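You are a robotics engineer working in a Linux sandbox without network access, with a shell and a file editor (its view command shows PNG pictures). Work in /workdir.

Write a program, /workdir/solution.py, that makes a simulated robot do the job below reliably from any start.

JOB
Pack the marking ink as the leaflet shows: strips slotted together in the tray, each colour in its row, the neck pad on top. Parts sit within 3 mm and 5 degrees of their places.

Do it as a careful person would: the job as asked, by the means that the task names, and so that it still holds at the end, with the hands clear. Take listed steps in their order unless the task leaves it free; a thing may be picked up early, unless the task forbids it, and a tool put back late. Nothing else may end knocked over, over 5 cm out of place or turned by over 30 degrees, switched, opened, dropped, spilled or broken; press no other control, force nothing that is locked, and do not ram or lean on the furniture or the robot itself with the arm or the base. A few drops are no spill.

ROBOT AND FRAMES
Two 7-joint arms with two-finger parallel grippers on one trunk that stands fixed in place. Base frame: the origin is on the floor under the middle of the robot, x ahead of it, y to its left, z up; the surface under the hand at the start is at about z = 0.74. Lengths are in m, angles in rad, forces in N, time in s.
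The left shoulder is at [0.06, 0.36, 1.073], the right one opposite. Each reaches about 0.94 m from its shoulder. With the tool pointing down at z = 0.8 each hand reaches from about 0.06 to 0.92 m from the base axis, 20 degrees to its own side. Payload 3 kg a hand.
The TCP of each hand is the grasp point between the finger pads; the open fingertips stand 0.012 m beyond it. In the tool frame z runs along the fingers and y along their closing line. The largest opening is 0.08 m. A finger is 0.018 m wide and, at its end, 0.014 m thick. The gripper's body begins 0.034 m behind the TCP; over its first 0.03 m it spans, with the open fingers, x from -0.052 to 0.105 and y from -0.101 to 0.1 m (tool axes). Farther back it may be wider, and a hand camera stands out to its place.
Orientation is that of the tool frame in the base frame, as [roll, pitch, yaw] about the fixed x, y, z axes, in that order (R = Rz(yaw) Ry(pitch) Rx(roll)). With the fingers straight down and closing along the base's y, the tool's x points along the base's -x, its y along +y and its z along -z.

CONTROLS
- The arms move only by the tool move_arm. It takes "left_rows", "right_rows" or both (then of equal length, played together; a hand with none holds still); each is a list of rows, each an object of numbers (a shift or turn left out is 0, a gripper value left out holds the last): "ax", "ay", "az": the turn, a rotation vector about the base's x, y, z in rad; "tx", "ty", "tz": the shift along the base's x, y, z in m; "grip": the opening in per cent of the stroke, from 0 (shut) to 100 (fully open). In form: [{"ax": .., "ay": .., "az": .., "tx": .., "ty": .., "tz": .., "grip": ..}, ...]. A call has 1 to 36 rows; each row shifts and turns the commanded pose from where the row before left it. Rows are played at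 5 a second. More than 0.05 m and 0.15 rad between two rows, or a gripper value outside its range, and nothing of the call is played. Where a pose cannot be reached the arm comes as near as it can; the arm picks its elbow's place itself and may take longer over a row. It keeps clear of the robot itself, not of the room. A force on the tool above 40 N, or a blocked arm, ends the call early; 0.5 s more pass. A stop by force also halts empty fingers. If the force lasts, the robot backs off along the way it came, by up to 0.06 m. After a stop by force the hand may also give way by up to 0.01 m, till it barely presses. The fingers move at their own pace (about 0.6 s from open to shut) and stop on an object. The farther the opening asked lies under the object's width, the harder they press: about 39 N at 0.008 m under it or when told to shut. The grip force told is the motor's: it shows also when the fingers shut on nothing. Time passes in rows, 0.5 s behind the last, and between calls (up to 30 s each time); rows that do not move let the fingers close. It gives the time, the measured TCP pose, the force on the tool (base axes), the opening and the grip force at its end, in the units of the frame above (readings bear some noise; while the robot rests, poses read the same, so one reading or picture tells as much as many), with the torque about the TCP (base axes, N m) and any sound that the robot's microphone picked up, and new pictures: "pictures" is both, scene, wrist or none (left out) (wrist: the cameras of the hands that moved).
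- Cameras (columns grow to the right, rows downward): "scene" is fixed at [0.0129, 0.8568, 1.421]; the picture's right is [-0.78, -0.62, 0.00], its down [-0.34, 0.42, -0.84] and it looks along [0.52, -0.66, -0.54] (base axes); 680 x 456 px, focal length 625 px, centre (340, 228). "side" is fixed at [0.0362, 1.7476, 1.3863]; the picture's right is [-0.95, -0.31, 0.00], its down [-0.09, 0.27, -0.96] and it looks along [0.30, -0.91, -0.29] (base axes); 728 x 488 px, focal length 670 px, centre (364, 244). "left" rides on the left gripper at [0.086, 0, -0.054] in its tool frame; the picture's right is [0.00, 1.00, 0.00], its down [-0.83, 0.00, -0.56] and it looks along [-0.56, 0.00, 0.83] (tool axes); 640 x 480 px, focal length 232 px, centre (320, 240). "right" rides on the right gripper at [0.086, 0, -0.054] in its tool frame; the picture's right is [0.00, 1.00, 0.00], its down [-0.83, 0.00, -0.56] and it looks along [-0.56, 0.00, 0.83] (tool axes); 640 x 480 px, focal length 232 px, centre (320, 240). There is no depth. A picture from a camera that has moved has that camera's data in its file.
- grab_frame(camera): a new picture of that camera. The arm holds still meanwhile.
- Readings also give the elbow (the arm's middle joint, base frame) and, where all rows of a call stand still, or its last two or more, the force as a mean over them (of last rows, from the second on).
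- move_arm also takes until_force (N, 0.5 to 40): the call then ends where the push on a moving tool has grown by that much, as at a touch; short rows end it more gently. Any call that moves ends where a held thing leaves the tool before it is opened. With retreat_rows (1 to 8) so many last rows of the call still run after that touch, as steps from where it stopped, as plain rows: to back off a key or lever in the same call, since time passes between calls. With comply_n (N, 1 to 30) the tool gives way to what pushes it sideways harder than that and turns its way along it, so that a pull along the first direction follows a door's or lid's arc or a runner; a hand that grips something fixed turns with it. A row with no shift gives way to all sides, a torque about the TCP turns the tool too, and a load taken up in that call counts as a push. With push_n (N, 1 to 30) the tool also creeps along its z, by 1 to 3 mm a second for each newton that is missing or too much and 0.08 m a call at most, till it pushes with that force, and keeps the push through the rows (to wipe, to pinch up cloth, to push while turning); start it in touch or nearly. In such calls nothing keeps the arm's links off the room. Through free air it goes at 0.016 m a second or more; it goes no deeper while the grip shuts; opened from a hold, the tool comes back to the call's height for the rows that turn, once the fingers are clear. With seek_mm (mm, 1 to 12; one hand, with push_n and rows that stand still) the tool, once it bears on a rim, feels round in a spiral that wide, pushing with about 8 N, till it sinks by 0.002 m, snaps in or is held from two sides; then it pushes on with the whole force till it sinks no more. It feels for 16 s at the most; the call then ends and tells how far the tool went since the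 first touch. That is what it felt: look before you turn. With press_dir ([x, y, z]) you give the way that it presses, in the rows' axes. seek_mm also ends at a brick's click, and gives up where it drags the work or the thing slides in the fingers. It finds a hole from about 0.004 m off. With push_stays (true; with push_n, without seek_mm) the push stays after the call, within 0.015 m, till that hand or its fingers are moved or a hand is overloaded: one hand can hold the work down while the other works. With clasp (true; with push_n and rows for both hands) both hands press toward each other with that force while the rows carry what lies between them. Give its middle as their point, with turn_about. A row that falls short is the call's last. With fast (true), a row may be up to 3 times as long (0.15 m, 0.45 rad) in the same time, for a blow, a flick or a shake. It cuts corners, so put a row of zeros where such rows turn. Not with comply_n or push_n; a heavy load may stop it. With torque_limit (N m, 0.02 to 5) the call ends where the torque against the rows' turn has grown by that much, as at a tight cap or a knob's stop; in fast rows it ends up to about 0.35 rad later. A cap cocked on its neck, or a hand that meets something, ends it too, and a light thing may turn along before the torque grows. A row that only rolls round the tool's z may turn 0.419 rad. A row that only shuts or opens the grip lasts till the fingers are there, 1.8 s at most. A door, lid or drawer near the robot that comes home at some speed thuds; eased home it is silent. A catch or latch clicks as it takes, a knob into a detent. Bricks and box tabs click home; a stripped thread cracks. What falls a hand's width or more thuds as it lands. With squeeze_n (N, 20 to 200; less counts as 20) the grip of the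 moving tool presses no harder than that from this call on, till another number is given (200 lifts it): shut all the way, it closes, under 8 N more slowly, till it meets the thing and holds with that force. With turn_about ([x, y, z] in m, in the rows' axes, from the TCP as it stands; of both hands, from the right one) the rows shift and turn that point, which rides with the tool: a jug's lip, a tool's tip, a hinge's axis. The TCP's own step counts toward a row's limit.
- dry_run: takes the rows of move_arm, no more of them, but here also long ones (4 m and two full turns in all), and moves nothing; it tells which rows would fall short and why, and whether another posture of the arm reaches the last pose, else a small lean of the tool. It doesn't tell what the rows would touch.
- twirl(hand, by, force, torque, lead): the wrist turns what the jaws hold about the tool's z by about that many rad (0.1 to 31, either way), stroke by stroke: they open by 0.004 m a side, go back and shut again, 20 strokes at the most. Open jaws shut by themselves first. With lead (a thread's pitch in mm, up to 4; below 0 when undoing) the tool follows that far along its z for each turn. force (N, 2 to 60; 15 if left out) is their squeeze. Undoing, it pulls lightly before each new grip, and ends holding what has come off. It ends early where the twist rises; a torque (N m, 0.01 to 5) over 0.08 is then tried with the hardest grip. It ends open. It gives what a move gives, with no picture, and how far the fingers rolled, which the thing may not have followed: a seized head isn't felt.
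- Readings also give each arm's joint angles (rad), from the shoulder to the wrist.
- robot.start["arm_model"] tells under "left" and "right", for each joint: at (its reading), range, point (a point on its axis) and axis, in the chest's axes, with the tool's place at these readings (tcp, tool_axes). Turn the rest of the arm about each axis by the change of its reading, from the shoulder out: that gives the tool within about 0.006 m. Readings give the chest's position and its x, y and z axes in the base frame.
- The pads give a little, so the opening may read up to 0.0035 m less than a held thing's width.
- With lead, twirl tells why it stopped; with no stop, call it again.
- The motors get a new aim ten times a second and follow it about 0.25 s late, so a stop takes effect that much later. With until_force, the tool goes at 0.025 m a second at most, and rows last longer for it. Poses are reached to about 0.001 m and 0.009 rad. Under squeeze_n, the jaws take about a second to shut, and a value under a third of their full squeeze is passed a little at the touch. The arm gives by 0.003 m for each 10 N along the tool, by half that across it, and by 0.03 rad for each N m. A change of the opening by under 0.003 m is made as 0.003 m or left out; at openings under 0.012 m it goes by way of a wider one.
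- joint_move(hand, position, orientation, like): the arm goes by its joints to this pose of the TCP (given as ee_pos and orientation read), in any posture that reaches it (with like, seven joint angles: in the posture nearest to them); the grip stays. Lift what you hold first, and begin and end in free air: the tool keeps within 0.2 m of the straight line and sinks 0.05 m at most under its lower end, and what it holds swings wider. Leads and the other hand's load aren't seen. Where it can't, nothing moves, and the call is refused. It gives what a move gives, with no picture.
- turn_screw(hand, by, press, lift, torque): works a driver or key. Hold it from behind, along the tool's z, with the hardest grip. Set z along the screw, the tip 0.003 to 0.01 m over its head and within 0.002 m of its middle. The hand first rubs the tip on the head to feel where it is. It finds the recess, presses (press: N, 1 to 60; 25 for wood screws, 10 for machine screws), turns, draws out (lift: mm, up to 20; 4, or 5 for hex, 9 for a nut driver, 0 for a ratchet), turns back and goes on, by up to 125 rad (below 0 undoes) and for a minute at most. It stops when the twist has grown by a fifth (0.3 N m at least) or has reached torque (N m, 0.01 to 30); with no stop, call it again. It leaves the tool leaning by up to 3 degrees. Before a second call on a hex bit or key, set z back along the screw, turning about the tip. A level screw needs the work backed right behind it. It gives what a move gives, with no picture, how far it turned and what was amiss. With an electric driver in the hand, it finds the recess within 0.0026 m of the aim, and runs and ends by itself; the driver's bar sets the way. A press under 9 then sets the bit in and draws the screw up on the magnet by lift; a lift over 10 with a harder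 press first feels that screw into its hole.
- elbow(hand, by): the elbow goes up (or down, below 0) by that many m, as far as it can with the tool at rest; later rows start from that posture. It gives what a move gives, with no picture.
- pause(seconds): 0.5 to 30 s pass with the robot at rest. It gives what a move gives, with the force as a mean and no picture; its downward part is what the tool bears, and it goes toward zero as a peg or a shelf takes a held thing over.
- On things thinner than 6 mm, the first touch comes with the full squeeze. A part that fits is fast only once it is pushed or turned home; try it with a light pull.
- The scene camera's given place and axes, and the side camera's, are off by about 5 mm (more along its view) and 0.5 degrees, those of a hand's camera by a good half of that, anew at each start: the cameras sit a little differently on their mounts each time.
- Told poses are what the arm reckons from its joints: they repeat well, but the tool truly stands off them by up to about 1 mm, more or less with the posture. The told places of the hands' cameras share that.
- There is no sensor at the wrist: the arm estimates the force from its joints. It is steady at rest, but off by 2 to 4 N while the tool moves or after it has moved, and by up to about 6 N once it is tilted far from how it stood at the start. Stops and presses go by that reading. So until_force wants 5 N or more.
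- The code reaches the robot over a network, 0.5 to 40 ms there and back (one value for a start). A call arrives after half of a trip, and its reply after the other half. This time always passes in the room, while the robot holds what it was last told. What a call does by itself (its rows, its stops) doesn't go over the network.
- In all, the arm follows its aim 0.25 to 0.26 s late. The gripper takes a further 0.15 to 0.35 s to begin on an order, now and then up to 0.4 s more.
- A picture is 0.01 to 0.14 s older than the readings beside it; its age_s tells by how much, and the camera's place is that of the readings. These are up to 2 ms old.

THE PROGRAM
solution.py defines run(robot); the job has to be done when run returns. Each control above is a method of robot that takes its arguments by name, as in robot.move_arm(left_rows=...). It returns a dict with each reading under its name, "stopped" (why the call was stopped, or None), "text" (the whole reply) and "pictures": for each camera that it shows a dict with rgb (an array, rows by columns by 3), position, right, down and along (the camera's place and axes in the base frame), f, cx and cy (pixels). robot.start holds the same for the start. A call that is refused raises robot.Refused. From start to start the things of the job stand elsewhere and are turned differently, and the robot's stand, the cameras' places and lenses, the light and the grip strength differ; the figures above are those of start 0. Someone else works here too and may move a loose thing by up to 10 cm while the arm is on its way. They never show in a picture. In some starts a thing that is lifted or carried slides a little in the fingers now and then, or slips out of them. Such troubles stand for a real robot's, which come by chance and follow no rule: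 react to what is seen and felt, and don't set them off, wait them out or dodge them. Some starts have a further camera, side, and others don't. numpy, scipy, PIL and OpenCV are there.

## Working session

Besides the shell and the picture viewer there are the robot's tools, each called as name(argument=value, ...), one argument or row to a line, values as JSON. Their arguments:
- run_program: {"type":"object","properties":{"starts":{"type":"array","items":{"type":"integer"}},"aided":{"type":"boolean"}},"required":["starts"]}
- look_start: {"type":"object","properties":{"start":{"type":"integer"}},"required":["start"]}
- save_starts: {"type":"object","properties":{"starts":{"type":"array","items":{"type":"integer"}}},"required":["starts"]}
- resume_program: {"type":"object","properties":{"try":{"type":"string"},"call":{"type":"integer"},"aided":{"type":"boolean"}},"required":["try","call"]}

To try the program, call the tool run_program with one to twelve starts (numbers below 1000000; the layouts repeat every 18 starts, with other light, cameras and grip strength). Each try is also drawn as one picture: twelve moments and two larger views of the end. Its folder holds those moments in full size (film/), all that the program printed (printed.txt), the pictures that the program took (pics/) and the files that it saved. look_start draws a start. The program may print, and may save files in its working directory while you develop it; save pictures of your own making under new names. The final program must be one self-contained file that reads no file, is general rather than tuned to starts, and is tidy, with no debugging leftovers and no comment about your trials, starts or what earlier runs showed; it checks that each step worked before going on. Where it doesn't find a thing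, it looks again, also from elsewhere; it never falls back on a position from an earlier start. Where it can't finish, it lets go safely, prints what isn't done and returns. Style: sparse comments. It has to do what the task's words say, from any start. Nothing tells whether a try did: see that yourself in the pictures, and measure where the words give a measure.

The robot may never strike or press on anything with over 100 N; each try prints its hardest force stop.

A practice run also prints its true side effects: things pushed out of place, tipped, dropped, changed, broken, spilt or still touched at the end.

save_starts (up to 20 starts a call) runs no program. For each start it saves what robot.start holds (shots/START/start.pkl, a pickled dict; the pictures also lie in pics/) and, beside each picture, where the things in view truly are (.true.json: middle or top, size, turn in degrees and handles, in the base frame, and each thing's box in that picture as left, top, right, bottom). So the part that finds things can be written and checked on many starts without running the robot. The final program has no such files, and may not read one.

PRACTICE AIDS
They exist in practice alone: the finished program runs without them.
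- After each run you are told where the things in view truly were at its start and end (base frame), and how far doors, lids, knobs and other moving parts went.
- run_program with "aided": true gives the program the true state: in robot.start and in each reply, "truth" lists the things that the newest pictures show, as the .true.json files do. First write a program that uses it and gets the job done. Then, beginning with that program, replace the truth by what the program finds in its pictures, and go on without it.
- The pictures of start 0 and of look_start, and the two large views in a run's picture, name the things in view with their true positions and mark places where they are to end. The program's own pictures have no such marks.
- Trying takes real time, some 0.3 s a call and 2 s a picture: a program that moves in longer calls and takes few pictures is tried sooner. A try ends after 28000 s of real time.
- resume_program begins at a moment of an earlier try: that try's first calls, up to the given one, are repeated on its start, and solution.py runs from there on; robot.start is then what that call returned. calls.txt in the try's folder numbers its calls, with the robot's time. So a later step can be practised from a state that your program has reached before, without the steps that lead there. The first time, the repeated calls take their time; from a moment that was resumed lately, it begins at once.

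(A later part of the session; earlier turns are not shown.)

```bash
cd /workdir && cat src/a_geom.py src/b_things.py
```

```text
"""Pack the marking ink: divider strips, bottles by colour, neck pad. Sees with the wrist cameras only."""
import collections
import copy
import itertools

import cv2
import numpy as np
from scipy.spatial import Delaunay, cKDTree
from scipy.spatial.transform import Rotation

TABLE = 0.74
PITCH = 0.047
RIM = 0.07
STRIP_HEIGHT = 0.066
BOTTLE_HEIGHT = 0.096
INKS = ("black", "blue", "red", "green")
PARTS = {"long strip": 2, "short strip": 3, **{ink + " bottle": 3 for ink in INKS}, "neck pad": 1}
DOWN = np.diag([-1.0, 1.0, -1.0])


class Trouble(Exception):
    """A step did not work; it may be tried again."""


# ---------------------------------------------------------------- geometry

def wrap(angle):
    return (angle + np.pi) % (2 * np.pi) - np.pi


def ramp(x, zero, one):
    return np.clip((x - zero) / (one - zero), 0, 1)


def frame(position=(0, 0, 0), turn=(0, 0, 0)):
    T = np.eye(4)
    T[:3, :3] = Rotation.from_rotvec(turn).as_matrix()
    T[:3, 3] = position
    return T


def flat(x, y, z, yaw=0.0):
    return frame((x, y, z), (0, 0, yaw))


def tool(position, yaw=0.0, lean=0.0, roll=0.0):
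    """Fingers down; at yaw 0 the camera is on the robot's side, and lean tips the fingers away from it."""
    T = frame(position)
    T[:3, :3] = Rotation.from_euler("ZYX", [yaw, -lean, roll]).as_matrix() @ DOWN
    return T


def moved(T, dx=0.0, dy=0.0, dz=0.0):
    return frame((dx, dy, dz)) @ T


def apply(T, points):
    return np.asarray(points) @ T[:3, :3].T + T[:3, 3]


def inverse(T):
    return np.linalg.inv(T)


def twist(T):
    return np.r_[T[:3, 3], Rotation.from_matrix(T[:3, :3]).as_rotvec()]


def heading(T):
    return np.arctan2(T[1, 0], T[0, 0])


def apart(A, B):
    return np.linalg.norm(A[:3, 3] - B[:3, 3])


def grid(xs, ys, zs):
    return np.array(list(itertools.product(xs, ys, zs)), float)


def lathe(profile, count=24):
    a = np.linspace(0, 2 * np.pi, count, endpoint=False)
    return np.vstack([np.c_[r * np.cos(a), r * np.sin(a), np.full(count, z)] for r, z in profile])


def border(hx, hy, z, step):
    xs, ys = (np.linspace(-h, h, int(2 * h / step) + 2) for h in (hx, hy))
    return np.vstack([grid(xs, (-hy, hy), [z]), grid((-hx, hx), ys[1:-1], [z])])


# ---------------------------------------------------------------- the things

# The tool's pose in the thing's frame, its cost, and the openings: on the thing, to take it and to let it go.
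# Its use: "pack" serves for all, "hold" does not fit into the tray, "lift" is only for picking up.
Grasp = collections.namedtuple("Grasp", "T cost width wide narrow use", defaults=["pack"])


class Thing:
    """A rigid thing. parts: convex point sets that make its outline; marks: (tint, points, weight)
    that a coarse search scores; hull: points that the hands keep clear of; turns: its symmetry;
    slack: how far a fit may move it; entry: how far it slides in to its place; astray: it does not
    stand as it should."""
    parts = marks = hull = grasps = ()
    astray = False
    yaws = np.radians(np.arange(0, 180, 3))
    turns = (0, np.pi)
    slack = (.05, .05, 0, 0, 0, .5)
    lie = np.eye(4)
    T = None

    @property
    def xy(self):
        return self.T[:2, 3]

    @property
    def middle(self):
        return apply(self.T, (self.hull.min(0) + self.hull.max(0)) / 2)

    @property
    def bulk(self):
        return np.vstack([self.hull, *self.parts])

    def at(self, T):
        other = copy.copy(self)
        other.T = T
        return other

    def judged(self, points, eye):
        """Which points of the outline can be relied on when seen from the eye."""
        return np.ones(len(points), bool)

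    def rims(self, eye):
        """Points on the edges of its holes as seen from the eye, and the edges' directions."""
        return np.zeros((2, 0, 3))

    def variants(self, T):
        return [T @ flat(0, 0, 0, turn) for turn in self.turns]

    def like(self, T, former):
        """The pose, among those that look like T, that is turned most like the former one."""
        return T if former is None else max(self.variants(T), key=lambda V: np.trace(V[:3, :3].T @ former[:3, :3]))


class Tray(Thing):
    name, tint = "tray", "card"
    parts = [grid((-.0965, .0965), (-.073, .073), (0, RIM))]
    marks = [("tray", border(.090, .067, RIM, .03), 1), ("tray", border(.090, .067, 0, .03), 1),
             ("tray", border(.106, .083, RIM, .03), -.7), ("tray", border(.106, .083, 0, .03), -.3)]
    hull = np.vstack([border(.0965, .073, z, .008) for z in (.01, .03, .05, RIM)])

    def covers(self, point):
        return np.all(abs(apply(inverse(self.T), point)[:2]) < (.0965, .073))


class Pad(Thing):
    name, tint, entry = "neck pad", "card", .03
    holes = grid(PITCH * (np.arange(4) - 1.5), PITCH * (np.arange(3) - 1), [.004])
    parts = [grid((-.0965, .0965), (-.073, .073), (0, .004))] + [
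        grid((s * .0935, s * .0965), (-.073, .073), (0, .0297)) for s in (-1, 1)]
    marks = [("card", grid(PITCH * (np.arange(5) - 2) * .96, (-.067, -.0235, .0235, .067), [.004]), 1),
             ("card", grid(PITCH * (np.arange(3) - 1), PITCH * (np.arange(3) - 1), [.004]), .5),
             ("card", holes, -1.2), ("card", grid(np.linspace(-.08, .08, 5), (-.082, .082), [.004]), -.3)]
    face = grid((-.0935, .0935), (-.073, .073), [.004])[[0, 1, 3, 2]]
    hull = np.vstack([border(.0965, .073, .004, .01), grid((-.095, .095), np.linspace(-.072, .072, 19), [.03])])
    # By a flap, where the inner finger will come down between two caps.
    grasps = [Grasp(tool((.095, y, .023), yaw, lean), 2 * abs(lean), .003, .018, .0125)
              for lean in (0, -.15, .15, -.3) for y in (-PITCH / 2, PITCH / 2) for yaw in (-np.pi / 2, np.pi / 2)]

    def judged(self, points, eye):
        """On the tray only the near edges of the holes stand out."""
        if self.astray or self.T is None or self.T[2, 3] < TABLE + RIM / 2:
            return super().judged(points, eye)
        return np.all(abs(points[:, :2]) < (.09, .07), 1) & (points[:, 2] > 0)

    def rims(self, eye):
        out = np.tile(lathe([(.0154, 0)], 16), (len(self.holes), 1))
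        points = np.repeat(self.holes, 16, 0) + out
        points[((eye - points) * out).sum(1) < 0, 2] = 0
        return points, np.cross((0, 0, 1), out)


class Strip(Thing):
    tint, entry = "card", STRIP_HEIGHT

    def __init__(self, long, slot=None):
        self.name, self.slot = "long strip" if long else "short strip", slot
        self.half = half = .0915 if long else .068
        faces = (-.0015, .0015)
        self.parts = [np.vstack([grid((-half, half), faces, (.006, STRIP_HEIGHT - .006)),
                                 grid((.0035 - half, half - .0035), faces, (0, STRIP_HEIGHT))])]
        self.hull = grid(np.linspace(-half, half, 24), [0], np.linspace(0, STRIP_HEIGHT, 6))
        self.face = grid((-half, half), [0], (0, STRIP_HEIGHT))[[0, 1, 3, 2]]
        self.gaps = grid((-PITCH, 0, PITCH) if long else (-PITCH / 2, PITCH / 2), [0],
                         .033 + np.linspace(.003, .026, 8) * (1 if long else -1))
        self.grasps = [Grasp(tool((x, 0, STRIP_HEIGHT - depth), 0, lean), 2 * abs(lean) + 30 * abs(x), .003, .016, .014)
                       for x in ((0, -.0235, .0235, -.06, .06) if long else (0, -PITCH, PITCH))
                       for lean, depth in ((0, .009), (-.15, .008), (.12, .006), (-.3, .005), (-.4, .004))]
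        # For a strip that has fallen: by its faces anywhere round its border, or else by both long edges.
        along = np.linspace(.011 - half, half - .011, 5)
        for lean in np.arange(-5, 7) * np.pi / 6:
            x, z = -np.sign(round(np.sin(lean), 1)), np.sign(round(np.cos(lean), 1))
            spots = grid([x * along[-1]] if x else along, [0], .033 + .022 * np.array([z] if z else (-1, 0, 1)))
            self.grasps += [Grasp(tool(spot, 0, lean), 3, .003, .016, .014, "hold") for spot in spots]
        for x, side, lean in itertools.product(along, (-1, 1), (0, -.4, .25)):
            T = frame((x, 0, .033), (side * np.pi / 2, 0, 0)) @ tool((0, 0, .009 * abs(np.sin(lean)) + .0005), 0, lean)
            self.grasps.append(Grasp(T @ frame((0, 0, -.012)), 5 + 2 * abs(lean), STRIP_HEIGHT, .08, .08, "lift"))

    def lying(self):
        """The way that will point up once it lies flat, the height of its middle then, spots along
        its middle plane to press on, and the ways in which it can be dragged."""
        spots = apply(self.T, grid(np.linspace(-1, 1, 5) * (self.half - .016), [0], (.016, .033, .05)))
        return self.T[:3, 1] * np.sign(self.T[2, 1]), .0015, spots, lathe([(1, 0)], 16)

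    def rims(self, eye):
        if abs(eye[1]) < .35 * np.linalg.norm(eye):
            return super().rims(eye)
        toward = np.array([0, np.sign(eye[1]), 0])
        out = np.repeat([(1, 0, 0), (-1, 0, 0)], len(self.gaps), 0)
        return np.tile(self.gaps, (2, 1)) + .0018 * out + .0015 * toward, np.cross(toward, out)


class Rack(Thing):
    name, tint = "strip rack", "brown"
    yaws = np.radians(np.arange(0, 360, 3))
    turns = (0,)
    stand = [grid((-.0695, .0695), (-.1, .1), (0, .012))] + [
        grid((s * .0605, s * .0685), (-.1, .1), (0, .032)) for s in (-1, 1)]
    hull = np.vstack([border(.0685, .1, .032, .008), grid(np.linspace(-.05, .05, 7), np.linspace(-.1, .1, 13), [.012])])

    slots = [flat(0, .04 * k, .012) for k in range(-2, 3)]

    def __init__(self):
        self.strips = [Strip(k > 2, slot) for k, slot in enumerate(self.slots)]

    @property
    def vacant(self):
        return [self.T @ slot for slot in self.slots if all(apart(slot, strip.slot) > .01 for strip in self.strips)]

    @property
    def parts(self):
        return self.stand + [apply(strip.slot, strip.parts[0]) for strip in self.strips]

    @property
    def marks(self):
        return [("brown", border(.062, .094, .01, .03), 1), ("brown", border(.08, .112, .01, .03), -.7),
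                ("rack", border(.064, .094, .03, .03), .5), ("tray", grid((-.04, 0, .04), (-.06, 0, .06), [.03]), -1)] + [
            ("card", apply(strip.slot, grid(np.linspace(-1, 1, 5) * (strip.half - .008), [0], [.058])), .14)
            for strip in self.strips]


class Bottle(Thing):
    entry, yaws = STRIP_HEIGHT, [0.0]
    turns = np.radians(np.arange(0, 360, 7.5))
    parts = [lathe([(.019, 0), (.02, .002), (.02, .052), (.0185, .058), (.015, .0625), (.0095, .0655)]),
             lathe([(.0095, .065), (.0095, .078)]), lathe([(.012, .077), (.012, BOTTLE_HEIGHT)])]
    hull = lathe([(.02, 0), (.02, .018), (.02, .036), (.02, .055), (.012, .08), (.012, BOTTLE_HEIGHT)], 12)
    # By the cap, or last by the body. The steep leans are for far bottles and for those that lie.
    grasps = [Grasp(tool((0, 0, .088), 0, lean) @ frame((0, 0, -.005 * (abs(lean) > 1.3))), 2 * abs(lean), .024, .038, .032)
              for lean in (0, .12, -.15, -.3, -.42, -.6, .6, -.8, .8, 1, -1.2, 1.2, -1.35, 1.35, -1.57, 1.57)]
    grasps += [Grasp(tool((0, 0, z), 0, lean) @ frame((0, 0, -.005)), 2 * abs(lean), .04, .054, .048, "hold")
               for z, lean in ((.035, -1.57), (.035, 1.57), (.012, -2), (.012, -2.3))]

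    def __init__(self, ink, T=None):
        self.T, self.tint, self.name = T, ink, ink + " bottle"
        self.marks = [(ink, lathe([(.007, .095)], 6), 1), (ink, lathe([(.013, .055)], 6), 1),
                      (ink, lathe([(.024, .095)], 10), -.8), (ink, lathe([(.032, .055)], 10), -.7)]

    @property
    def upright(self):
        return self.T is None or self.T[2, 2] > .99

    @property
    def slack(self):
        return .05, .05, 0, 0, 0, 0 if self.upright else .5

    @property
    def astray(self):
        return not self.upright or self.T is not None and self.T[2, 3] > TABLE + .002

    def lying(self):
        axis = self.T[:3, 2]
        up, way = (0, 0, 1) - axis[2] * axis, axis * (1, 1, 0)
        up, way = (v / max(np.linalg.norm(v), 1e-6) for v in (up, way))
        return up, .02, apply(self.T, grid([0], [0], (.015, .04))), [] if self.upright else [way, -way]

    def judged(self, points, eye):
        """The pale label hides the outline of the body, and from above that of the foot too."""
        return (points[:, 2] > .048) | (points[:, 2] < .004) & (np.hypot(*eye[:2]) > .47 * eye[2])


def tipped(tilt, height):
    """The pose of a bottle that is tilted by that angle, with its shoulder at that height over the origin."""
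    return frame((0, 0, height), (0, tilt, 0)) @ frame((0, 0, -.055))


class FallenBottle(Bottle):
    """What the search looks for when a bottle no longer stands on the table."""
    yaws = np.radians(np.arange(0, 360, 15))
    lies = [tipped(np.radians(tilt), height) for tilt, height in (
        (90, .02), (90, .045), (90, .09), (90, .12), (65, .045), (65, .095), (30, .065), (30, .11), (0, .065), (0, .125))]

    def __init__(self, ink, lie):
        super().__init__(ink)
        self.lie = lie
        self.marks = [(name, apply(lie, grid([0], ys, zs)), weight) for name, ys, zs, weight in (
            (ink, [0], (.06, .07, .08, .09), 1), (ink, (-.012, .012), [.052], .8), (ink, [0], [.115], -.4),
            (ink, (-.024, .024), (.075, .09), -.8), ("bare", (-.01, .01), (.003, .02, .035), -.4))]


def on_sheet(us, vs):
    """Points of the leaflet, which leans back by 30 degrees; u to its reader's right, v up the slant."""
    return np.array([(v * .5, -u, v * .866) for u in us for v in vs])


class Leaflet(Thing):
    """Known by its 'from above' panel, whose middle is at u = 0."""
    name, tint = "leaflet", "print"
    yaws = np.radians(np.arange(-60, 61, 4))
    turns = (0,)
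    rows = [on_sheet([u], (.0305, .0525, .0745)) for u in (-.033, -.011, .011, .033)]
    parts = [on_sheet((-.045, .045), (.019, .087))]
    marks = [("ink", np.vstack(rows), 1.5), ("card", on_sheet((-.022, 0, .022), (.0415, .0635)), .7),
             ("print", on_sheet((-.04, -.02, 0, .02, .04), (.024, .082)), .5),
             ("print", on_sheet((-.053, .053), (.0305, .0525, .0745)), -1),
             ("print", on_sheet((-.03, 0, .03), (.011, .095)), -1)]
    hull = on_sheet(np.linspace(-.315, .113, 36), np.linspace(0, .31, 28))


class Place:
    """Where a part belongs, in the tray's frame."""

    def __init__(self, name, at):
        self.name, self.at, self.part = name, at, None
```

```bash
cd /workdir && cat src/c_see.py src/d_hand.py
```

```text
# ---------------------------------------------------------------- seeing

def finger_parts(opening):
    """The two fingers in the tool frame, with some margin."""
    parts = []
    for side in (-1, 1):
        for sections in (((.013, 0, .015), (-.013, 0, .017)), ((-.008, .004, .018), (-.036, .008, .04))):
            parts.append(np.vstack([grid((-.011, .011), side * (opening / 2 + np.array([inner, outer])), [z])
                                    for z, inner, outer in sections]))
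    return parts


class Mount:
    """How a hand's camera truly sits, relative to its told place."""

    def __init__(self):
        self.T = np.eye(4)
        self.swell = 0.0


class View:
    def __init__(self, picture, mount, tool_pose, opening):
        self.mount, self.tool, self.opening = mount, tool_pose, opening
        u, _, vt = np.linalg.svd(np.c_[picture["right"], picture["down"], picture["along"]])
        self.told = frame(picture["position"])
        self.told[:3, :3] = u @ vt
        self.f = picture["f"]
        self.centre = np.array([picture["cx"], picture["cy"]]) - .5
        rgb = cv2.GaussianBlur(np.asarray(picture["rgb"], np.float32), (0, 0), .7)
        self.size = rgb.shape[:2]
        upper = rgb[:self.size[0] * 5 // 8:4, ::4].reshape(-1, 3)
        pale = upper.min(1)
        low, high = np.percentile(pale, [80, 97])
        self.rgb = rgb / np.median(upper[(pale >= low) & (pale <= high)], 0)
        self.tints = {}
        hand = [apply(tool_pose, p) for p in finger_parts(opening)]
        blind = cv2.dilate(self.paint(hand), np.ones((13, 13), np.uint8))
        blind[int(self.project(apply(tool_pose, [(.031, 0, -.034)]))[0, 1]):] = 1
        self.free = 1 - blind.astype(np.float32)

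    @property
    def T(self):
        return self.told @ self.mount.T

    def project(self, points):
        q = apply(inverse(self.T), points)
        return self.centre + self.f * q[:, :2] / np.maximum(q[:, 2:], .01)

    def paint(self, parts):
        mask = np.zeros(self.size, np.uint8)
        for part in parts:
            cv2.fillConvexPoly(mask, cv2.convexHull((self.project(part) * 8).round().astype(np.int32)), 1, 8, 3)
        return mask

    def behind(self, parts):
        """The same view without the pixels that these parts cover."""
        other = copy.copy(self)
        other.free = self.free * (1 - cv2.dilate(self.paint(parts), np.ones((9, 9), np.uint8)))
        return other

    def tint(self, name):
        """How much each pixel looks like the named material, 0 to 1."""
        if not self.tints:
            r, g, b = cv2.split(np.log(self.rgb + .03))
            warm, light = r - g, (r + g + b) / 3
            chroma, hue = np.hypot(warm, g - b), np.arctan2(g - b, warm)

            def hued(degrees, width, strength):
                off = np.degrees(abs(wrap(hue - np.float32(np.radians(degrees)))))
                return ramp(chroma, .6 * strength, strength) * ramp(off, 1.4 * width, width)

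            t = dict(card=hued(57, 20, .28), red=hued(3, 18, .55), green=hued(150, 25, .32), blue=hued(-115, 25, .4),
                     black=ramp(chroma, .2, .12) * ramp(light, -.45, -.8),
                     rack=hued(18, 24, .17) * ramp(chroma, .6, .45) * ramp(light, -.4, -.7),
                     bare=ramp(chroma, .2, .12) * ramp(light, -.65, -.4))
            t["tray"] = t["card"] * ramp(warm, .25, .3)
            t["brown"] = np.minimum(t["card"] + t["rack"], 1)
            t["ink"] = t["red"] + t["green"] + t["blue"]
            t["print"] = 1 - t["bare"]
            self.tints.update(t)
        return self.tints[name]

    def read(self, name, points):
        """The tint at these points, and whether each is in sight."""
        uv = self.project(points)
        return sample(self.tint(name), uv), sample(self.free, uv) > .9

    def outline(self, thing, T):
        """Points along the thing's outline in this view: in its own frame, in pixels, and outward normals."""
        world = [apply(T, part) for part in thing.parts]
        covered, eye = self.paint(world).astype(np.float32), (inverse(T) @ self.T)[:3, 3]
        rims, ways = thing.rims(eye)
        found = [np.c_[rims, square(self.project(apply(T, rims + .01 * ways)) - self.project(apply(T, rims)))]]
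        for part, points in zip(thing.parts, world):
            uv = self.project(points)
            ring = cv2.convexHull(uv.astype(np.float32), returnPoints=False)[:, 0]
            ring = np.r_[ring, ring[0]]
            along = np.diff(uv[ring], axis=0)
            length = np.maximum(np.linalg.norm(along, axis=1), 1e-6)
            ends = np.r_[0, np.cumsum(length)]
            at = np.arange(1, ends[-1], max(2.5, ends[-1] / 500))
            k = np.searchsorted(ends, at) - 1
            share = ((at - ends[k]) / length[k])[:, None]
            own, normal = part[ring[k]] * (1 - share) + part[ring[k + 1]] * share, square(along[k])
            found.append(np.c_[own, normal][sample(covered, self.project(apply(T, own)) + 2.2 * normal) < .2])
        own, normal = np.split(np.vstack(found), [3], axis=1)
        points = apply(T, own)
        uv = self.project(points)
        keep = thing.judged(own, eye) & (apply(inverse(self.T), points)[:, 2] > .02)
        keep &= (sample(self.free, uv + 3 * normal) > .9) & (sample(self.free, uv - 3 * normal) > .9)
        return own[keep], uv[keep], normal[keep]

    def edges(self, thing, uv, normal, reach):
        """For each outline point: how far out the thing's edge lies (nan if none), and whether bare
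        table shows where the thing should be."""
        steps = np.arange(-reach - 3, reach + 3.01, .5)
        spots = uv[:, None] + normal[:, None] * steps[:, None]
        colour, tint = sample(self.rgb, spots), sample(self.tint(thing.tint), spots)
        steps = steps[6:-6]
        slope = np.linalg.norm(colour[:, 2:] - colour[:, :-2], axis=2)
        before, here, after = slope[:, 4:-6], slope[:, 5:-5], slope[:, 6:-4]
        inside = np.max([tint[:, k:k - 12] for k in range(4)], 0)
        change = inside - np.minimum(tint[:, 9:-3], tint[:, 10:-2])
        if thing.astray and thing.tint == "card":
            change = np.maximum(change, inside * ramp(here, .02, .06))
        peak = (here >= before) & (here >= after) & (change > .45) & (here > .02)
        score = peak * change * np.sqrt(here) * (1 - .4 * abs(steps) / reach)
        k, i = score.argmax(1), np.arange(len(uv))
        a, b, c = before[i, k], here[i, k], after[i, k]
        offset = steps[k] + .25 * (c - a) / np.maximum(2 * b - a - c, 1e-6)
        bare = sample(self.tint("bare"), uv - 2 * normal) > .6
        return np.where(score[i, k] > 0, offset, np.nan), bare


def sample(image, uv):
    spots = np.asarray(uv, np.float32).reshape(len(uv), -1, 2) if len(uv) else np.zeros((1, 1, 2), np.float32)
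    values = cv2.remap(image, spots, None, cv2.INTER_LINEAR, borderValue=0)[:len(uv)]
    return values.reshape(uv.shape[:-1] + image.shape[2:])


def square(along):
    """Unit normals of these directions in a picture."""
    return along[:, ::-1] * (1, -1) / np.maximum(np.linalg.norm(along, axis=1, keepdims=True), 1e-9)


class Match:
    """A fitted pose; hits: outline points that agree; share: their part of those in sight; clash: the
    part that lies over bare table instead."""

    def __init__(self, T, hits, total, bare):
        self.T, self.hits = T, hits
        self.share, self.clash = hits / max(total, 1), bare / max(hits + bare, 1)

    @property
    def good(self):
        return self.hits >= 20 and self.share > .35 and self.clash < .27 and self.share - self.clash > .2

    @property
    def merit(self):
        return (self.share - self.clash) * self.hits ** .3


def fit(thing, views, T, slack=None, about=None, reaches=(10, 6, 3, 2, 2), mount=None):
    """Move T till the thing's outline lies on the edges in the views. slack: how far it may be off, along
    and round the axes of about. With mount, that camera's seat and the swell of its edges are fitted too."""
    start = F = frame(T[:3, 3]) if about is None else about
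    link = inverse(F) @ T
    prior = np.r_[slack or thing.slack, (.004,) * 3 + (.006,) * 3 + (.3,) if mount else (0,) * 7]
    free = prior > 0
    for reach in reaches:
        rows, errors, limits, total, bare = [], [], [], 0, 0
        for view in views:
            own, uv, normal = view.outline(thing, F @ link)
            offset, empty = view.edges(thing, uv, normal, reach)
            ok, seen = np.isfinite(offset), inverse(view.T) @ F
            limit = .7 + .0003 * view.f / apply(seen @ link, own)[:, 2]
            total += len(own)
            bare += np.sum(empty & ~(abs(offset) < limit + .3))
            p, normal = apply(link, own[ok]), normal[ok]
            q = apply(seen, p)
            g = view.f / q[:, 2:] * np.c_[normal, -(normal * q[:, :2]).sum(1) / q[:, 2]]
            h = g @ seen[:3, :3]
            camera = np.c_[-g, -np.cross(q, g), np.ones(len(q))] * (view.mount is mount)
            rows.append(np.c_[h, np.cross(p, h), camera])
            errors.append(offset[ok] - view.mount.swell)
            limits.append(limit[ok])
        J, e = np.vstack(rows)[:, free], np.concatenate(errors)
        sofar = np.r_[twist(inverse(start) @ F), (*twist(mount.T), mount.swell) if mount else (0,) * 7][free]
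        stiff, x = 1 / prior[free] ** 2, np.zeros(free.sum())
        for scale in (reach, reach / 2, reach / 4, reach / 5):
            w = 1 / (1 + ((e - J @ x) / scale) ** 2) ** 2
            H = J.T @ (J * w[:, None]) + np.diag(stiff)
            x = np.linalg.solve(H, J.T @ (w * e) - stiff * sofar)
        step = np.zeros(13)
        step[free] = x
        F = F @ frame(step[:3], step[3:6])
        if mount:
            mount.T = mount.T @ frame(step[6:9], step[9:12])
            mount.swell += step[12]
    return Match(F @ link, int(np.sum(abs(e - J @ x) < np.concatenate(limits))), total, bare)


def search(thing, views, area=((.15, 1.1), (-.7, .8)), count=4, z=TABLE, cell=.004):
    """Likely poses of the thing on the table, best first, from tints seen at its marks."""
    edge = int(.16 / cell)
    corner = np.array(area)[:, 0] - edge * cell
    shape = (np.diff(area)[:, 0] / cell).astype(int) + 1
    maps = {}

    def layer(name, height):
        if (name, height) not in maps:
            total, weight = 0, .3
            for view in views:
                plane = inverse(view.T)[:3] @ [[0, cell, corner[0]], [cell, 0, corner[1]], [0, 0, z + height], [0, 0, 1]]
                lens = np.array([[view.f, 0, view.centre[0]], [0, view.f, view.centre[1]], [0, 0, 1]])
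                both = np.dstack([view.tint(name) * view.free, view.free])
                both = cv2.warpPerspective(both, lens @ plane, tuple(int(n) for n in shape[::-1] + 2 * edge),
                                           flags=cv2.INTER_LINEAR | cv2.WARP_INVERSE_MAP)
                rows, columns = np.indices(both.shape[:2])
                ahead = plane[2] @ (0, 0, 1) + plane[2, 0] * columns + plane[2, 1] * rows > .03
                total, weight = total + both[..., 0] * ahead, weight + both[..., 1] * ahead
            maps[name, height] = cv2.GaussianBlur((total / weight).astype(np.float32), (0, 0), .6)
        return maps[name, height]

    best, turned = np.full(shape, -9, np.float32), np.zeros(shape)
    for yaw in thing.yaws:
        score = np.zeros(shape, np.float32)
        for name, points, weight in thing.marks:
            for x, y, height in apply(flat(0, 0, 0, yaw), points):
                i, j = edge + round(x / cell), edge + round(y / cell)
                score += layer(name, round(height * 200) / 200)[i:i + shape[0], j:j + shape[1]] * (weight / len(points))
        turned[score > best] = yaw
        best = np.maximum(best, score)
    poses = []
    while len(poses) < count and best.max() > .3:
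        i, j = np.unravel_index(best.argmax(), shape)
        poses.append(flat(*(corner + cell * (edge + np.array([i, j]))), z, turned[i, j]) @ thing.lie)
        cv2.circle(best, (int(j), int(i)), int(.025 / cell), 0, -1)
    return poses


def card_poses(thing, view):
    """Poses at which the thing's face would fill an evenly coloured patch of card in this view."""
    logs = np.log(view.rgb + .05)
    slope = np.linalg.norm(np.dstack(np.gradient(logs, axis=(0, 1))), axis=2)
    lens = np.array([[view.f, 0, view.centre[0]], [0, view.f, view.centre[1]], [0, 0, 1]])
    for limit in (.03, .05, .09):
        even = (slope < limit) & (view.tint("card") * view.free > .5)
        _, labels, stats, _ = cv2.connectedComponentsWithStats(even.astype(np.uint8), connectivity=4)
        for label in 1 + np.flatnonzero(stats[1:, cv2.CC_STAT_AREA] > 400):
            patch = cv2.dilate((labels == label).astype(np.uint8), np.ones((3, 3), np.uint8), iterations=2)
            hull = cv2.convexHull(cv2.findNonZero(patch)).astype(np.float32)
            if len(hull) < 4:
                continue
            quad, middle = cv2.approxPolyN(hull, 4).reshape(4, 2), thing.face.mean(0)
            for corners in (quad, np.roll(quad, 1, 0), quad[::-1], np.roll(quad, 1, 0)[::-1]):
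                _, turn, shift = cv2.solvePnP(thing.face - middle, corners.copy(), lens, None, flags=cv2.SOLVEPNP_SQPNP)
                T = view.T @ frame(shift[:, 0], turn[:, 0]) @ frame(-middle)
                face = apply(T, thing.face)
                if np.abs(view.project(face) - corners).max() < .06 * np.sqrt(patch.sum()) and (
                        abs(face[:, 2] - TABLE - .075).max() < .105):
                    yield T


# ---------------------------------------------------------------- the hands

def backed(T, distance):
    return T @ frame((0, 0, -distance))


def hand_boxes(opening):
    """Middles and half sizes of boxes round the hand in the tool frame: the body first, then the fingers."""
    boxes = [((-.052, -.101, -.064), (.105, .101, -.034)), ((-.07, -.11, -.3), (.12, .11, -.064))]
    for side in (-1, 1):
        for thick, back, tip in ((.014, -.012, .012), (.02, -.024, -.012), (.03, -.034, -.024)):
            boxes.append(((-.009, side * opening / 2, back), (.009, side * (opening / 2 + thick), tip)))
    boxes = np.array(boxes)
    return boxes.mean(1), abs(boxes[:, 1] - boxes[:, 0]) / 2


def clearance(T, opening, points):
    """Least distance between the hand at T and the points or the table, up to 0.03."""
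    middle, half = hand_boxes(opening)
    least = np.min(apply(T, middle)[:, 2] - half @ abs(T[2, :3])) - TABLE
    points = (points - T[:3, 3]) @ T[:3, :3]
    points = points[np.all(abs(points - (.025, 0, -.14)) < (.13, .145, .19), 1)]
    least = min(least, .03)
    if len(points):
        out = abs(points - middle[:, None]) - half[:, None]
        least = min(least, np.min(np.linalg.norm(np.maximum(out, 0), axis=2) + np.minimum(out.max(2), 0)))
    return least


def hand_points(opening):
    middle, half = hand_boxes(opening)
    return np.vstack([m + grid(*(np.linspace(-a, a, int(a / .012) + 2) for a in h)) for m, h in zip(middle, half)])


def room_for(first, second):
    """Whether two hands can hold one thing by these grasps."""
    return first.T[:3, 2] @ second.T[:3, 2] > -.6 and all(
        clearance(moved(a.T, dz=2), a.wide, apply(moved(b.T, dz=2), hand_points(b.wide))) > .012
        for a, b in ((first, second), (second, first)))


class Hand:
    def __init__(self, robot, name):
        self.robot, self.name = robot, name
        self.side = 1 if name == "left" else -1
        self.shoulder = np.array([.06, .36 * self.side, 1.073])
        self.rest = tool((.33, .5 * self.side, 1.12))
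        self.mount = Mount()
        self.reply = robot.start
        self.aim = self.T
        self.load = self.grasp = None

    @property
    def T(self):
        T = frame(self.reply[self.name + "_ee_pos"])
        T[:3, :3] = Rotation.from_euler("xyz", self.reply[self.name + "_orientation"]).as_matrix()
        return T

    @property
    def opening(self):
        return self.reply[self.name + "_grip_width"]

    @property
    def holding(self):
        return self.load is not None and max(self.grasp.width - .0035, .001) < self.opening < self.grasp.width + .002

    @property
    def bulk(self):
        load = [apply(inverse(self.grasp.T), self.load.bulk)] if self.load else []
        return apply(self.aim, np.vstack([hand_points(self.opening)] + load))

    def bearing(self, position):
        return np.arctan2(position[1] - self.shoulder[1], position[0] - self.shoulder[0])

    def coordinates(self, T):
        """Position, yaw, lean and roll, with the yaw unwrapped about the middle of the last joint's range."""
        yaw, pitch, roll = Rotation.from_matrix(T[:3, :3] @ DOWN).as_euler("ZYX")
        middle = self.bearing(T[:3, 3]) - self.side * np.pi / 4
        return np.r_[T[:3, 3], middle + wrap(yaw - middle), -pitch, roll]

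    def stretch(self, T):
        """Distance from the shoulder to the wrist's centre."""
        z = T[:3, 2]
        back = self.shoulder - (T[:3, 3] - .207 * z)
        across = back - (back @ z) * z
        return np.linalg.norm(back - .088 * across / max(np.linalg.norm(across), 1e-6))

    def strain(self, T):
        """How awkward the pose is for the arm; inf if it is out of reach."""
        stretch = self.stretch(T)
        turn = wrap(heading(T @ np.diag([-1, 1, -1, 1])) - self.bearing(T[:3, 3]) + self.side * np.pi / 4)
        if stretch > .711 or abs(turn) > 2.65 or T[2, 2] > -.17:
            return np.inf
        return (1.5 * ramp(stretch, .66, .711) ** 2 + ramp(stretch, .27, .17) + ramp(abs(turn), 2.1, 2.65)
                + .08 * abs(turn - self.side * np.pi / 4) + 4 * abs(T[2, 1]))

    def between(self, A, B, shift=.04, turn=.13):
        a, b = self.coordinates(A), self.coordinates(B)
        count = int(max(np.linalg.norm((b - a)[:3]) / shift, np.linalg.norm((b - a)[3:]) * 1.1 / turn)) + 1
        return [tool(c[:3], *c[3:]) for c in np.linspace(a, b, count + 1)[1:]]

    @staticmethod
    def rows(poses):
        keys = ("tx", "ty", "tz", "ax", "ay", "az")
        return [dict(zip(keys, map(float, np.r_[B[:3, 3] - A[:3, 3], twist(B @ inverse(A))[3:]])))
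                for A, B in zip(poses, poses[1:])]

    def reaches(self, goals):
        poses = [self.aim]
        for goal in goals:
            poses += self.between(poses[-1], goal, .4, .8)
        try:
            return "every row is in reach" in self.robot.dry_run(**{self.name + "_rows": self.rows(poses)})["text"]
        except self.robot.Refused:
            return False

    def send(self, rows, **options):
        self.reply = self.robot.move_arm(**{self.name + "_rows": rows}, **options)

    def go(self, *goals, opening=None, look=False):
        """Move through free air, halting for a row at each goal."""
        poses = [self.aim]
        for goal in goals:
            poses += self.between(poses[-1], goal) + [goal]
        rows = self.rows(poses)
        if opening is not None:
            rows[max(len(rows) - 5, 0)]["grip"] = opening / .0008
        for first in range(0, len(rows), 36):
            last = look and first + 36 >= len(rows)
            self.send(rows[first:first + 36], **({"pictures": "wrist"} if last else {}))
            if self.reply["stopped"]:
                self.aim = self.T
                raise Trouble(self.reply["stopped"])
        off = twist(inverse(goals[-1]) @ self.T)
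        if np.linalg.norm(off[:3]) > .004 or np.linalg.norm(off[3:]) > .03:
            self.aim = self.T
            raise Trouble("the arm fell short")
        self.aim = goals[-1] @ frame(.7 * off[:3], .7 * off[3:])
        return self.view() if look else None

    def feel(self, goal, force=8, look=False):
        """Move straight and slowly till something is touched; gives the distance that was left."""
        start, way = self.aim[:3, 3], goal[:3, 3] - self.aim[:3, 3]
        rows = self.rows([self.aim] + self.between(self.aim, goal) + [goal])
        self.send(rows, until_force=force, **({"pictures": "wrist"} if look else {}))
        self.aim = goal
        if not self.reply["stopped"]:
            return 0.0
        if "row's line" not in self.reply["stopped"]:
            self.aim = self.T
            raise Trouble(self.reply["stopped"])
        left = way * (1 - (self.T[:3, 3] - start) @ way / (way @ way))
        self.aim = moved(goal, *-left)
        return np.linalg.norm(left)

    def wipe(self, touch, way):
        """Come down on what lies at about this pose and draw it along that way under a light push."""
        self.go(moved(touch, dz=.025))
        self.feel(moved(touch, dz=-.012), force=6)
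        self.send(self.rows([self.aim] + self.between(self.aim, moved(self.aim, *way), .008)), push_n=7)
        self.aim = self.T

    def grip(self, opening, **options):
        self.send([{"grip": opening / .0008}], **options)

    def seize(self, thing, grasp, pose):
        """Close the fingers, which stand at about this pose of the grasp; a card's edges get the least squeeze."""
        self.grip(0, squeeze_n=20 if grasp.use == "lift" else 200)
        off = twist(inverse(pose) @ self.T) * (1, 0, 1, 0, 1, 0)
        self.load, self.grasp = thing, grasp._replace(T=grasp.T @ frame(off[:3], off[3:]))
        if not self.holding:
            self.load = None
            raise Trouble(f"the fingers did not close on the {thing.name}")

    def view(self):
        pictures = self.reply.get("pictures") or {}
        if self.name not in pictures or self.reply is self.robot.start:
            pictures = self.robot.grab_frame(camera=self.name)["pictures"]
        return View(pictures[self.name], self.mount, self.T, self.opening)

    def unmasked(self, view):
        """The view without what the load hides."""
        return view.behind([apply(view.tool @ inverse(self.grasp.T), p) for p in self.load.parts]) if self.load else view
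```

```bash
cd /workdir && cat src/e_job.py
```

```text
# ---------------------------------------------------------------- what is where

class Bench:
    """The poses of all things, and the places in the tray, stage by stage."""

    def __init__(self):
        self.tray, self.rack, self.pad, self.leaflet = Tray(), Rack(), Pad(), Leaflet()
        self.scattered, self.stages = [], []
        self.held = self.worktop = None

    @property
    def places(self):
        return [place for stage in self.stages for place in stage]

    @property
    def packed(self):
        return [place.part for place in self.places if place.part]

    @property
    def loose(self):
        for strip in self.rack.strips:
            strip.T = None if self.rack.T is None else self.rack.T @ strip.slot
        return [thing for thing in (*self.rack.strips, *self.scattered, self.pad)
                if thing.T is not None and thing is not self.held and thing not in self.packed]

    @property
    def strays(self):
        return [thing for thing in self.loose if thing.astray]

    def missing(self, name):
        return PARTS[name] - sum(thing.name == name for thing in self.loose + self.packed + [self.held] if thing)

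    def things(self, *but):
        for place in self.places:
            if place.part:
                place.part.T = self.tray.T @ place.at
        return [thing for thing in (self.tray, self.rack, self.leaflet, *self.loose, *self.packed)
                if thing.T is not None and thing not in but]

    def obstacles(self, *but):
        return np.vstack([np.zeros((0, 3))] + [apply(thing.T, thing.hull) for thing in self.things(*but)])

    def on_worktop(self, points):
        return np.all([self.worktop.find_simplex(points[:, :2] + off) >= 0 for off in lathe([(.02, 0)], 6)[:, :2]], 0)

    def free_spots(self, room, *but):
        """Well spread poses on the table with that much room round them, the roomy and central ones first."""
        spots = grid(np.arange(.2, 1, .015), np.arange(-.7, .7, .015), [TABLE])
        taken = [self.obstacles(*but)] + [apply(thing.T, self.pad.holes) for thing in (self.tray, self.pad)]
        gap = cKDTree(np.vstack(taken)[:, :2]).query(spots[:, :2])[0]
        appeal = 3 * np.minimum(gap, .1) - np.hypot(spots[:, 0] - .5, spots[:, 1])
        free, chosen = (gap > room) & self.on_worktop(spots), []
        for spot in spots[free][np.argsort(-appeal[free])]:
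            if all(np.linalg.norm(spot - other) > .06 for other in chosen):
                chosen.append(spot)
        return [frame(spot) for spot in chosen]

    def locate(self, thing, views):
        """Find the thing where it was, or else by a search."""
        matches = [] if thing.T is None else [fit(thing, views, thing.T)]
        if not any(m.good and m.share > .6 for m in matches):
            matches += [fit(thing.at(T), views, T) for T in search(thing, views, count=3)]
        best = max((m for m in matches if m.good), key=lambda m: m.merit, default=None)
        if best:
            thing.T = thing.like(best.T, thing.T)
        return best

    def refresh(self, thing, view, within):
        """Fit a thing anew that should not have moved by more than that."""
        match = fit(thing, [view], thing.T)
        if not match.good or np.linalg.norm(apply(match.T, thing.hull) - apply(thing.T, thing.hull), axis=1).max() > within:
            raise Trouble(f"the {thing.name} is not where it was")
        thing.T = match.T

    def add_bottles(self, ink, matches):
        for match in sorted((m for m in matches if m.good), key=lambda m: -m.merit):
            axis = match.T[:3, 2]
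            T = frame(apply(match.T, (0, 0, .055)), (0, 0, np.arctan2(axis[1], axis[0])))
            bottle = Bottle(ink, T @ tipped(np.arccos(axis[2]) if axis[2] < .99 else 0, 0))
            in_cell = bottle.upright and self.tray.covers(bottle.middle) and bottle.T[2, 3] < TABLE + .02
            others = [thing for thing in self.things() if isinstance(thing, Bottle)]
            if (self.missing(bottle.name) and not in_cell and bottle.middle[2] > TABLE + .014
                    and all(np.linalg.norm(bottle.middle - other.middle) > .03 for other in others)):
                self.scattered.append(bottle)

    def find_bottles(self, views):
        for ink in INKS:
            model = Bottle(ink)
            if self.missing(model.name):
                self.add_bottles(ink, [fit(model, views, T, reaches=(5, 3, 2)) for T in search(model, views, count=8)])
        for ink in INKS:
            if self.missing(ink + " bottle"):
                known = [apply(b.T, part) for b in self.things() if isinstance(b, Bottle) for part in b.parts]
                rest = [view.behind(known) for view in views]
                poses = [T for lie in FallenBottle.lies for T in search(FallenBottle(ink, lie), rest, count=2)]
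                self.add_bottles(ink, [fit(Bottle(ink), rest, T, (.02,) * 3 + (.3,) * 3, frame(apply(T, (0, 0, .055))),
                                           (8, 5, 3, 2, 2)) for T in poses])

    def find_in_tray(self, views):
        """Look for missing parts at the empty places, where they may have dropped in."""
        for place in self.places:
            T = self.tray.T @ place.at
            if place.name.endswith("strip"):
                strip = Strip(place.name == "long strip")
                if not place.part and self.missing(place.name) and any(shows_strip(v, strip, T) for v in views):
                    place.part = strip
            for bottle in (Bottle(ink, T) for ink in INKS if place.name.endswith("bottle")):
                if not place.part and self.missing(bottle.name) and shows_cap(views, bottle, T):
                    if bottle.name == place.name:
                        place.part = bottle
                    else:
                        self.scattered.append(bottle)

    def find_card(self, thing, views):
        """Find a strip or the pad in whatever pose it has fallen; its slots or holes must show too."""
        thing.astray, tried, best = True, [], .0
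        cuts = copy.copy(thing)
        cuts.parts, thing.T = [], None
        known = [other.middle for other in self.things(thing) if isinstance(other, type(thing))]
        for T in (T for view in views for T in card_poses(thing, view)):
            if all(abs(apply(T, thing.face) - face).max() > .008 for face in tried):
                tried += [apply(V, thing.face) for V in thing.variants(T)]
                match = fit(thing, views, T, (.02,) * 3 + (.2,) * 3, frame(thing.at(T).middle), (12, 8, 5, 3, 2, 2))
                detail = fit(cuts, views, match.T, (.0001,) * 6, reaches=(2,))
                merit = match.merit * detail.share * (match.share > .5 and detail.good and detail.share > .5)
                if (merit > best and (isinstance(thing, Strip) or match.T[2, 2] > .2)
                        and all(np.linalg.norm(thing.at(match.T).middle - middle) > .006 for middle in known)):
                    best, thing.T = merit, match.T
        return thing.T is not None

    def take_stock(self, views):
        """Update every pose from the views; tells whether all things were found."""
        self.scattered = []
        if not self.locate(self.tray, views):
            return False
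        found = [self.locate(self.leaflet, views), self.locate(self.rack, views) or not self.rack.strips]
        if self.pad is not self.held and self.pad not in self.packed:
            self.pad.T, self.pad.astray = None if self.pad.astray else self.pad.T, False
            match = self.locate(self.pad, views)
            if not match or match.share < .5:
                self.find_card(self.pad, views)
        self.find_in_tray(views)
        self.find_bottles(views)
        for strip in (Strip(True), Strip(False)):
            if all(found) and self.missing(strip.name) and self.find_card(strip, views):
                self.scattered.append(strip)
        return all(found) and not any(map(self.missing, PARTS))

    def remove(self, thing):
        self.rack.strips = [strip for strip in self.rack.strips if strip is not thing]
        self.scattered = [other for other in self.scattered if other is not thing]

    def rest(self, thing):
        """Note that the thing has been put down on the table or into the rack."""
        if isinstance(thing, Strip):
            thing.slot = min(Rack.slots, key=lambda slot: apart(self.rack.T @ slot, thing.T))
            self.rack.strips.append(thing)
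        elif isinstance(thing, Bottle):
            self.scattered.append(thing)

    def read_leaflet(self, views):
        """The order of the colours, from left to right in the leaflet's view from above."""
        votes = np.zeros((4, 4))
        for (i, row), (j, ink), view in itertools.product(enumerate(Leaflet.rows), enumerate(INKS), views):
            tint, seen = view.read(ink, apply(self.leaflet.T, row))
            votes[i, j] += tint[seen].sum()
        order = max(itertools.permutations(range(4)), key=lambda order: votes[range(4), order].sum())
        if np.sum(votes.argmax(1) == order) < 3:
            raise Trouble("the leaflet can't be read")
        return [INKS[j] for j in order]

    def lay_out(self, order):
        points = self.obstacles()
        self.worktop = Delaunay(points[points[:, 2] < TABLE + .02, :2])
        self.tray.T = self.tray.like(self.tray.T, self.leaflet.T @ flat(0, 0, 0, -np.pi / 2))
        self.stages = [[Place("long strip", flat(0, y, .004)) for y in (-PITCH / 2, PITCH / 2)],
                       [Place("short strip", flat(x, 0, .004, np.pi / 2)) for x in (-PITCH, 0, PITCH)]]
        self.stages += [[Place(ink + " bottle", flat(PITCH * (k - 1.5), y, .004)) for y in (-PITCH, 0, PITCH)]
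                        for k, ink in enumerate(order)]
        self.stages += [[Place("neck pad", flat(0, 0, RIM))]]


def shows_strip(view, strip, T):
    """Whether the strip's top edge shows as a bright ridge."""
    xs, light, best = np.linspace(.006 - strip.half, strip.half - .006, 40), view.rgb.mean(2), 0
    for y in np.linspace(-.001, .001, 5):
        lines = [view.project(apply(T, grid(xs, [y + side], [STRIP_HEIGHT]))) for side in (-.0035, 0, .0035)]
        left, top, right = (sample(light, line) for line in lines)
        seen = sample(view.free, lines[1]) > .9
        best = max(best, np.sum((top > 1.08 * np.maximum(left, right)) & seen) / max(seen.sum(), 10))
    return best > .4


def shows_cap(views, bottle, T):
    readings = [view.read(bottle.tint, apply(T, lathe([(.006, .09), (.005, .095)], 8))) for view in views]
    tint, seen = map(np.concatenate, zip(*readings))
    return seen.sum() >= 4 and tint[seen].mean() > .6
```

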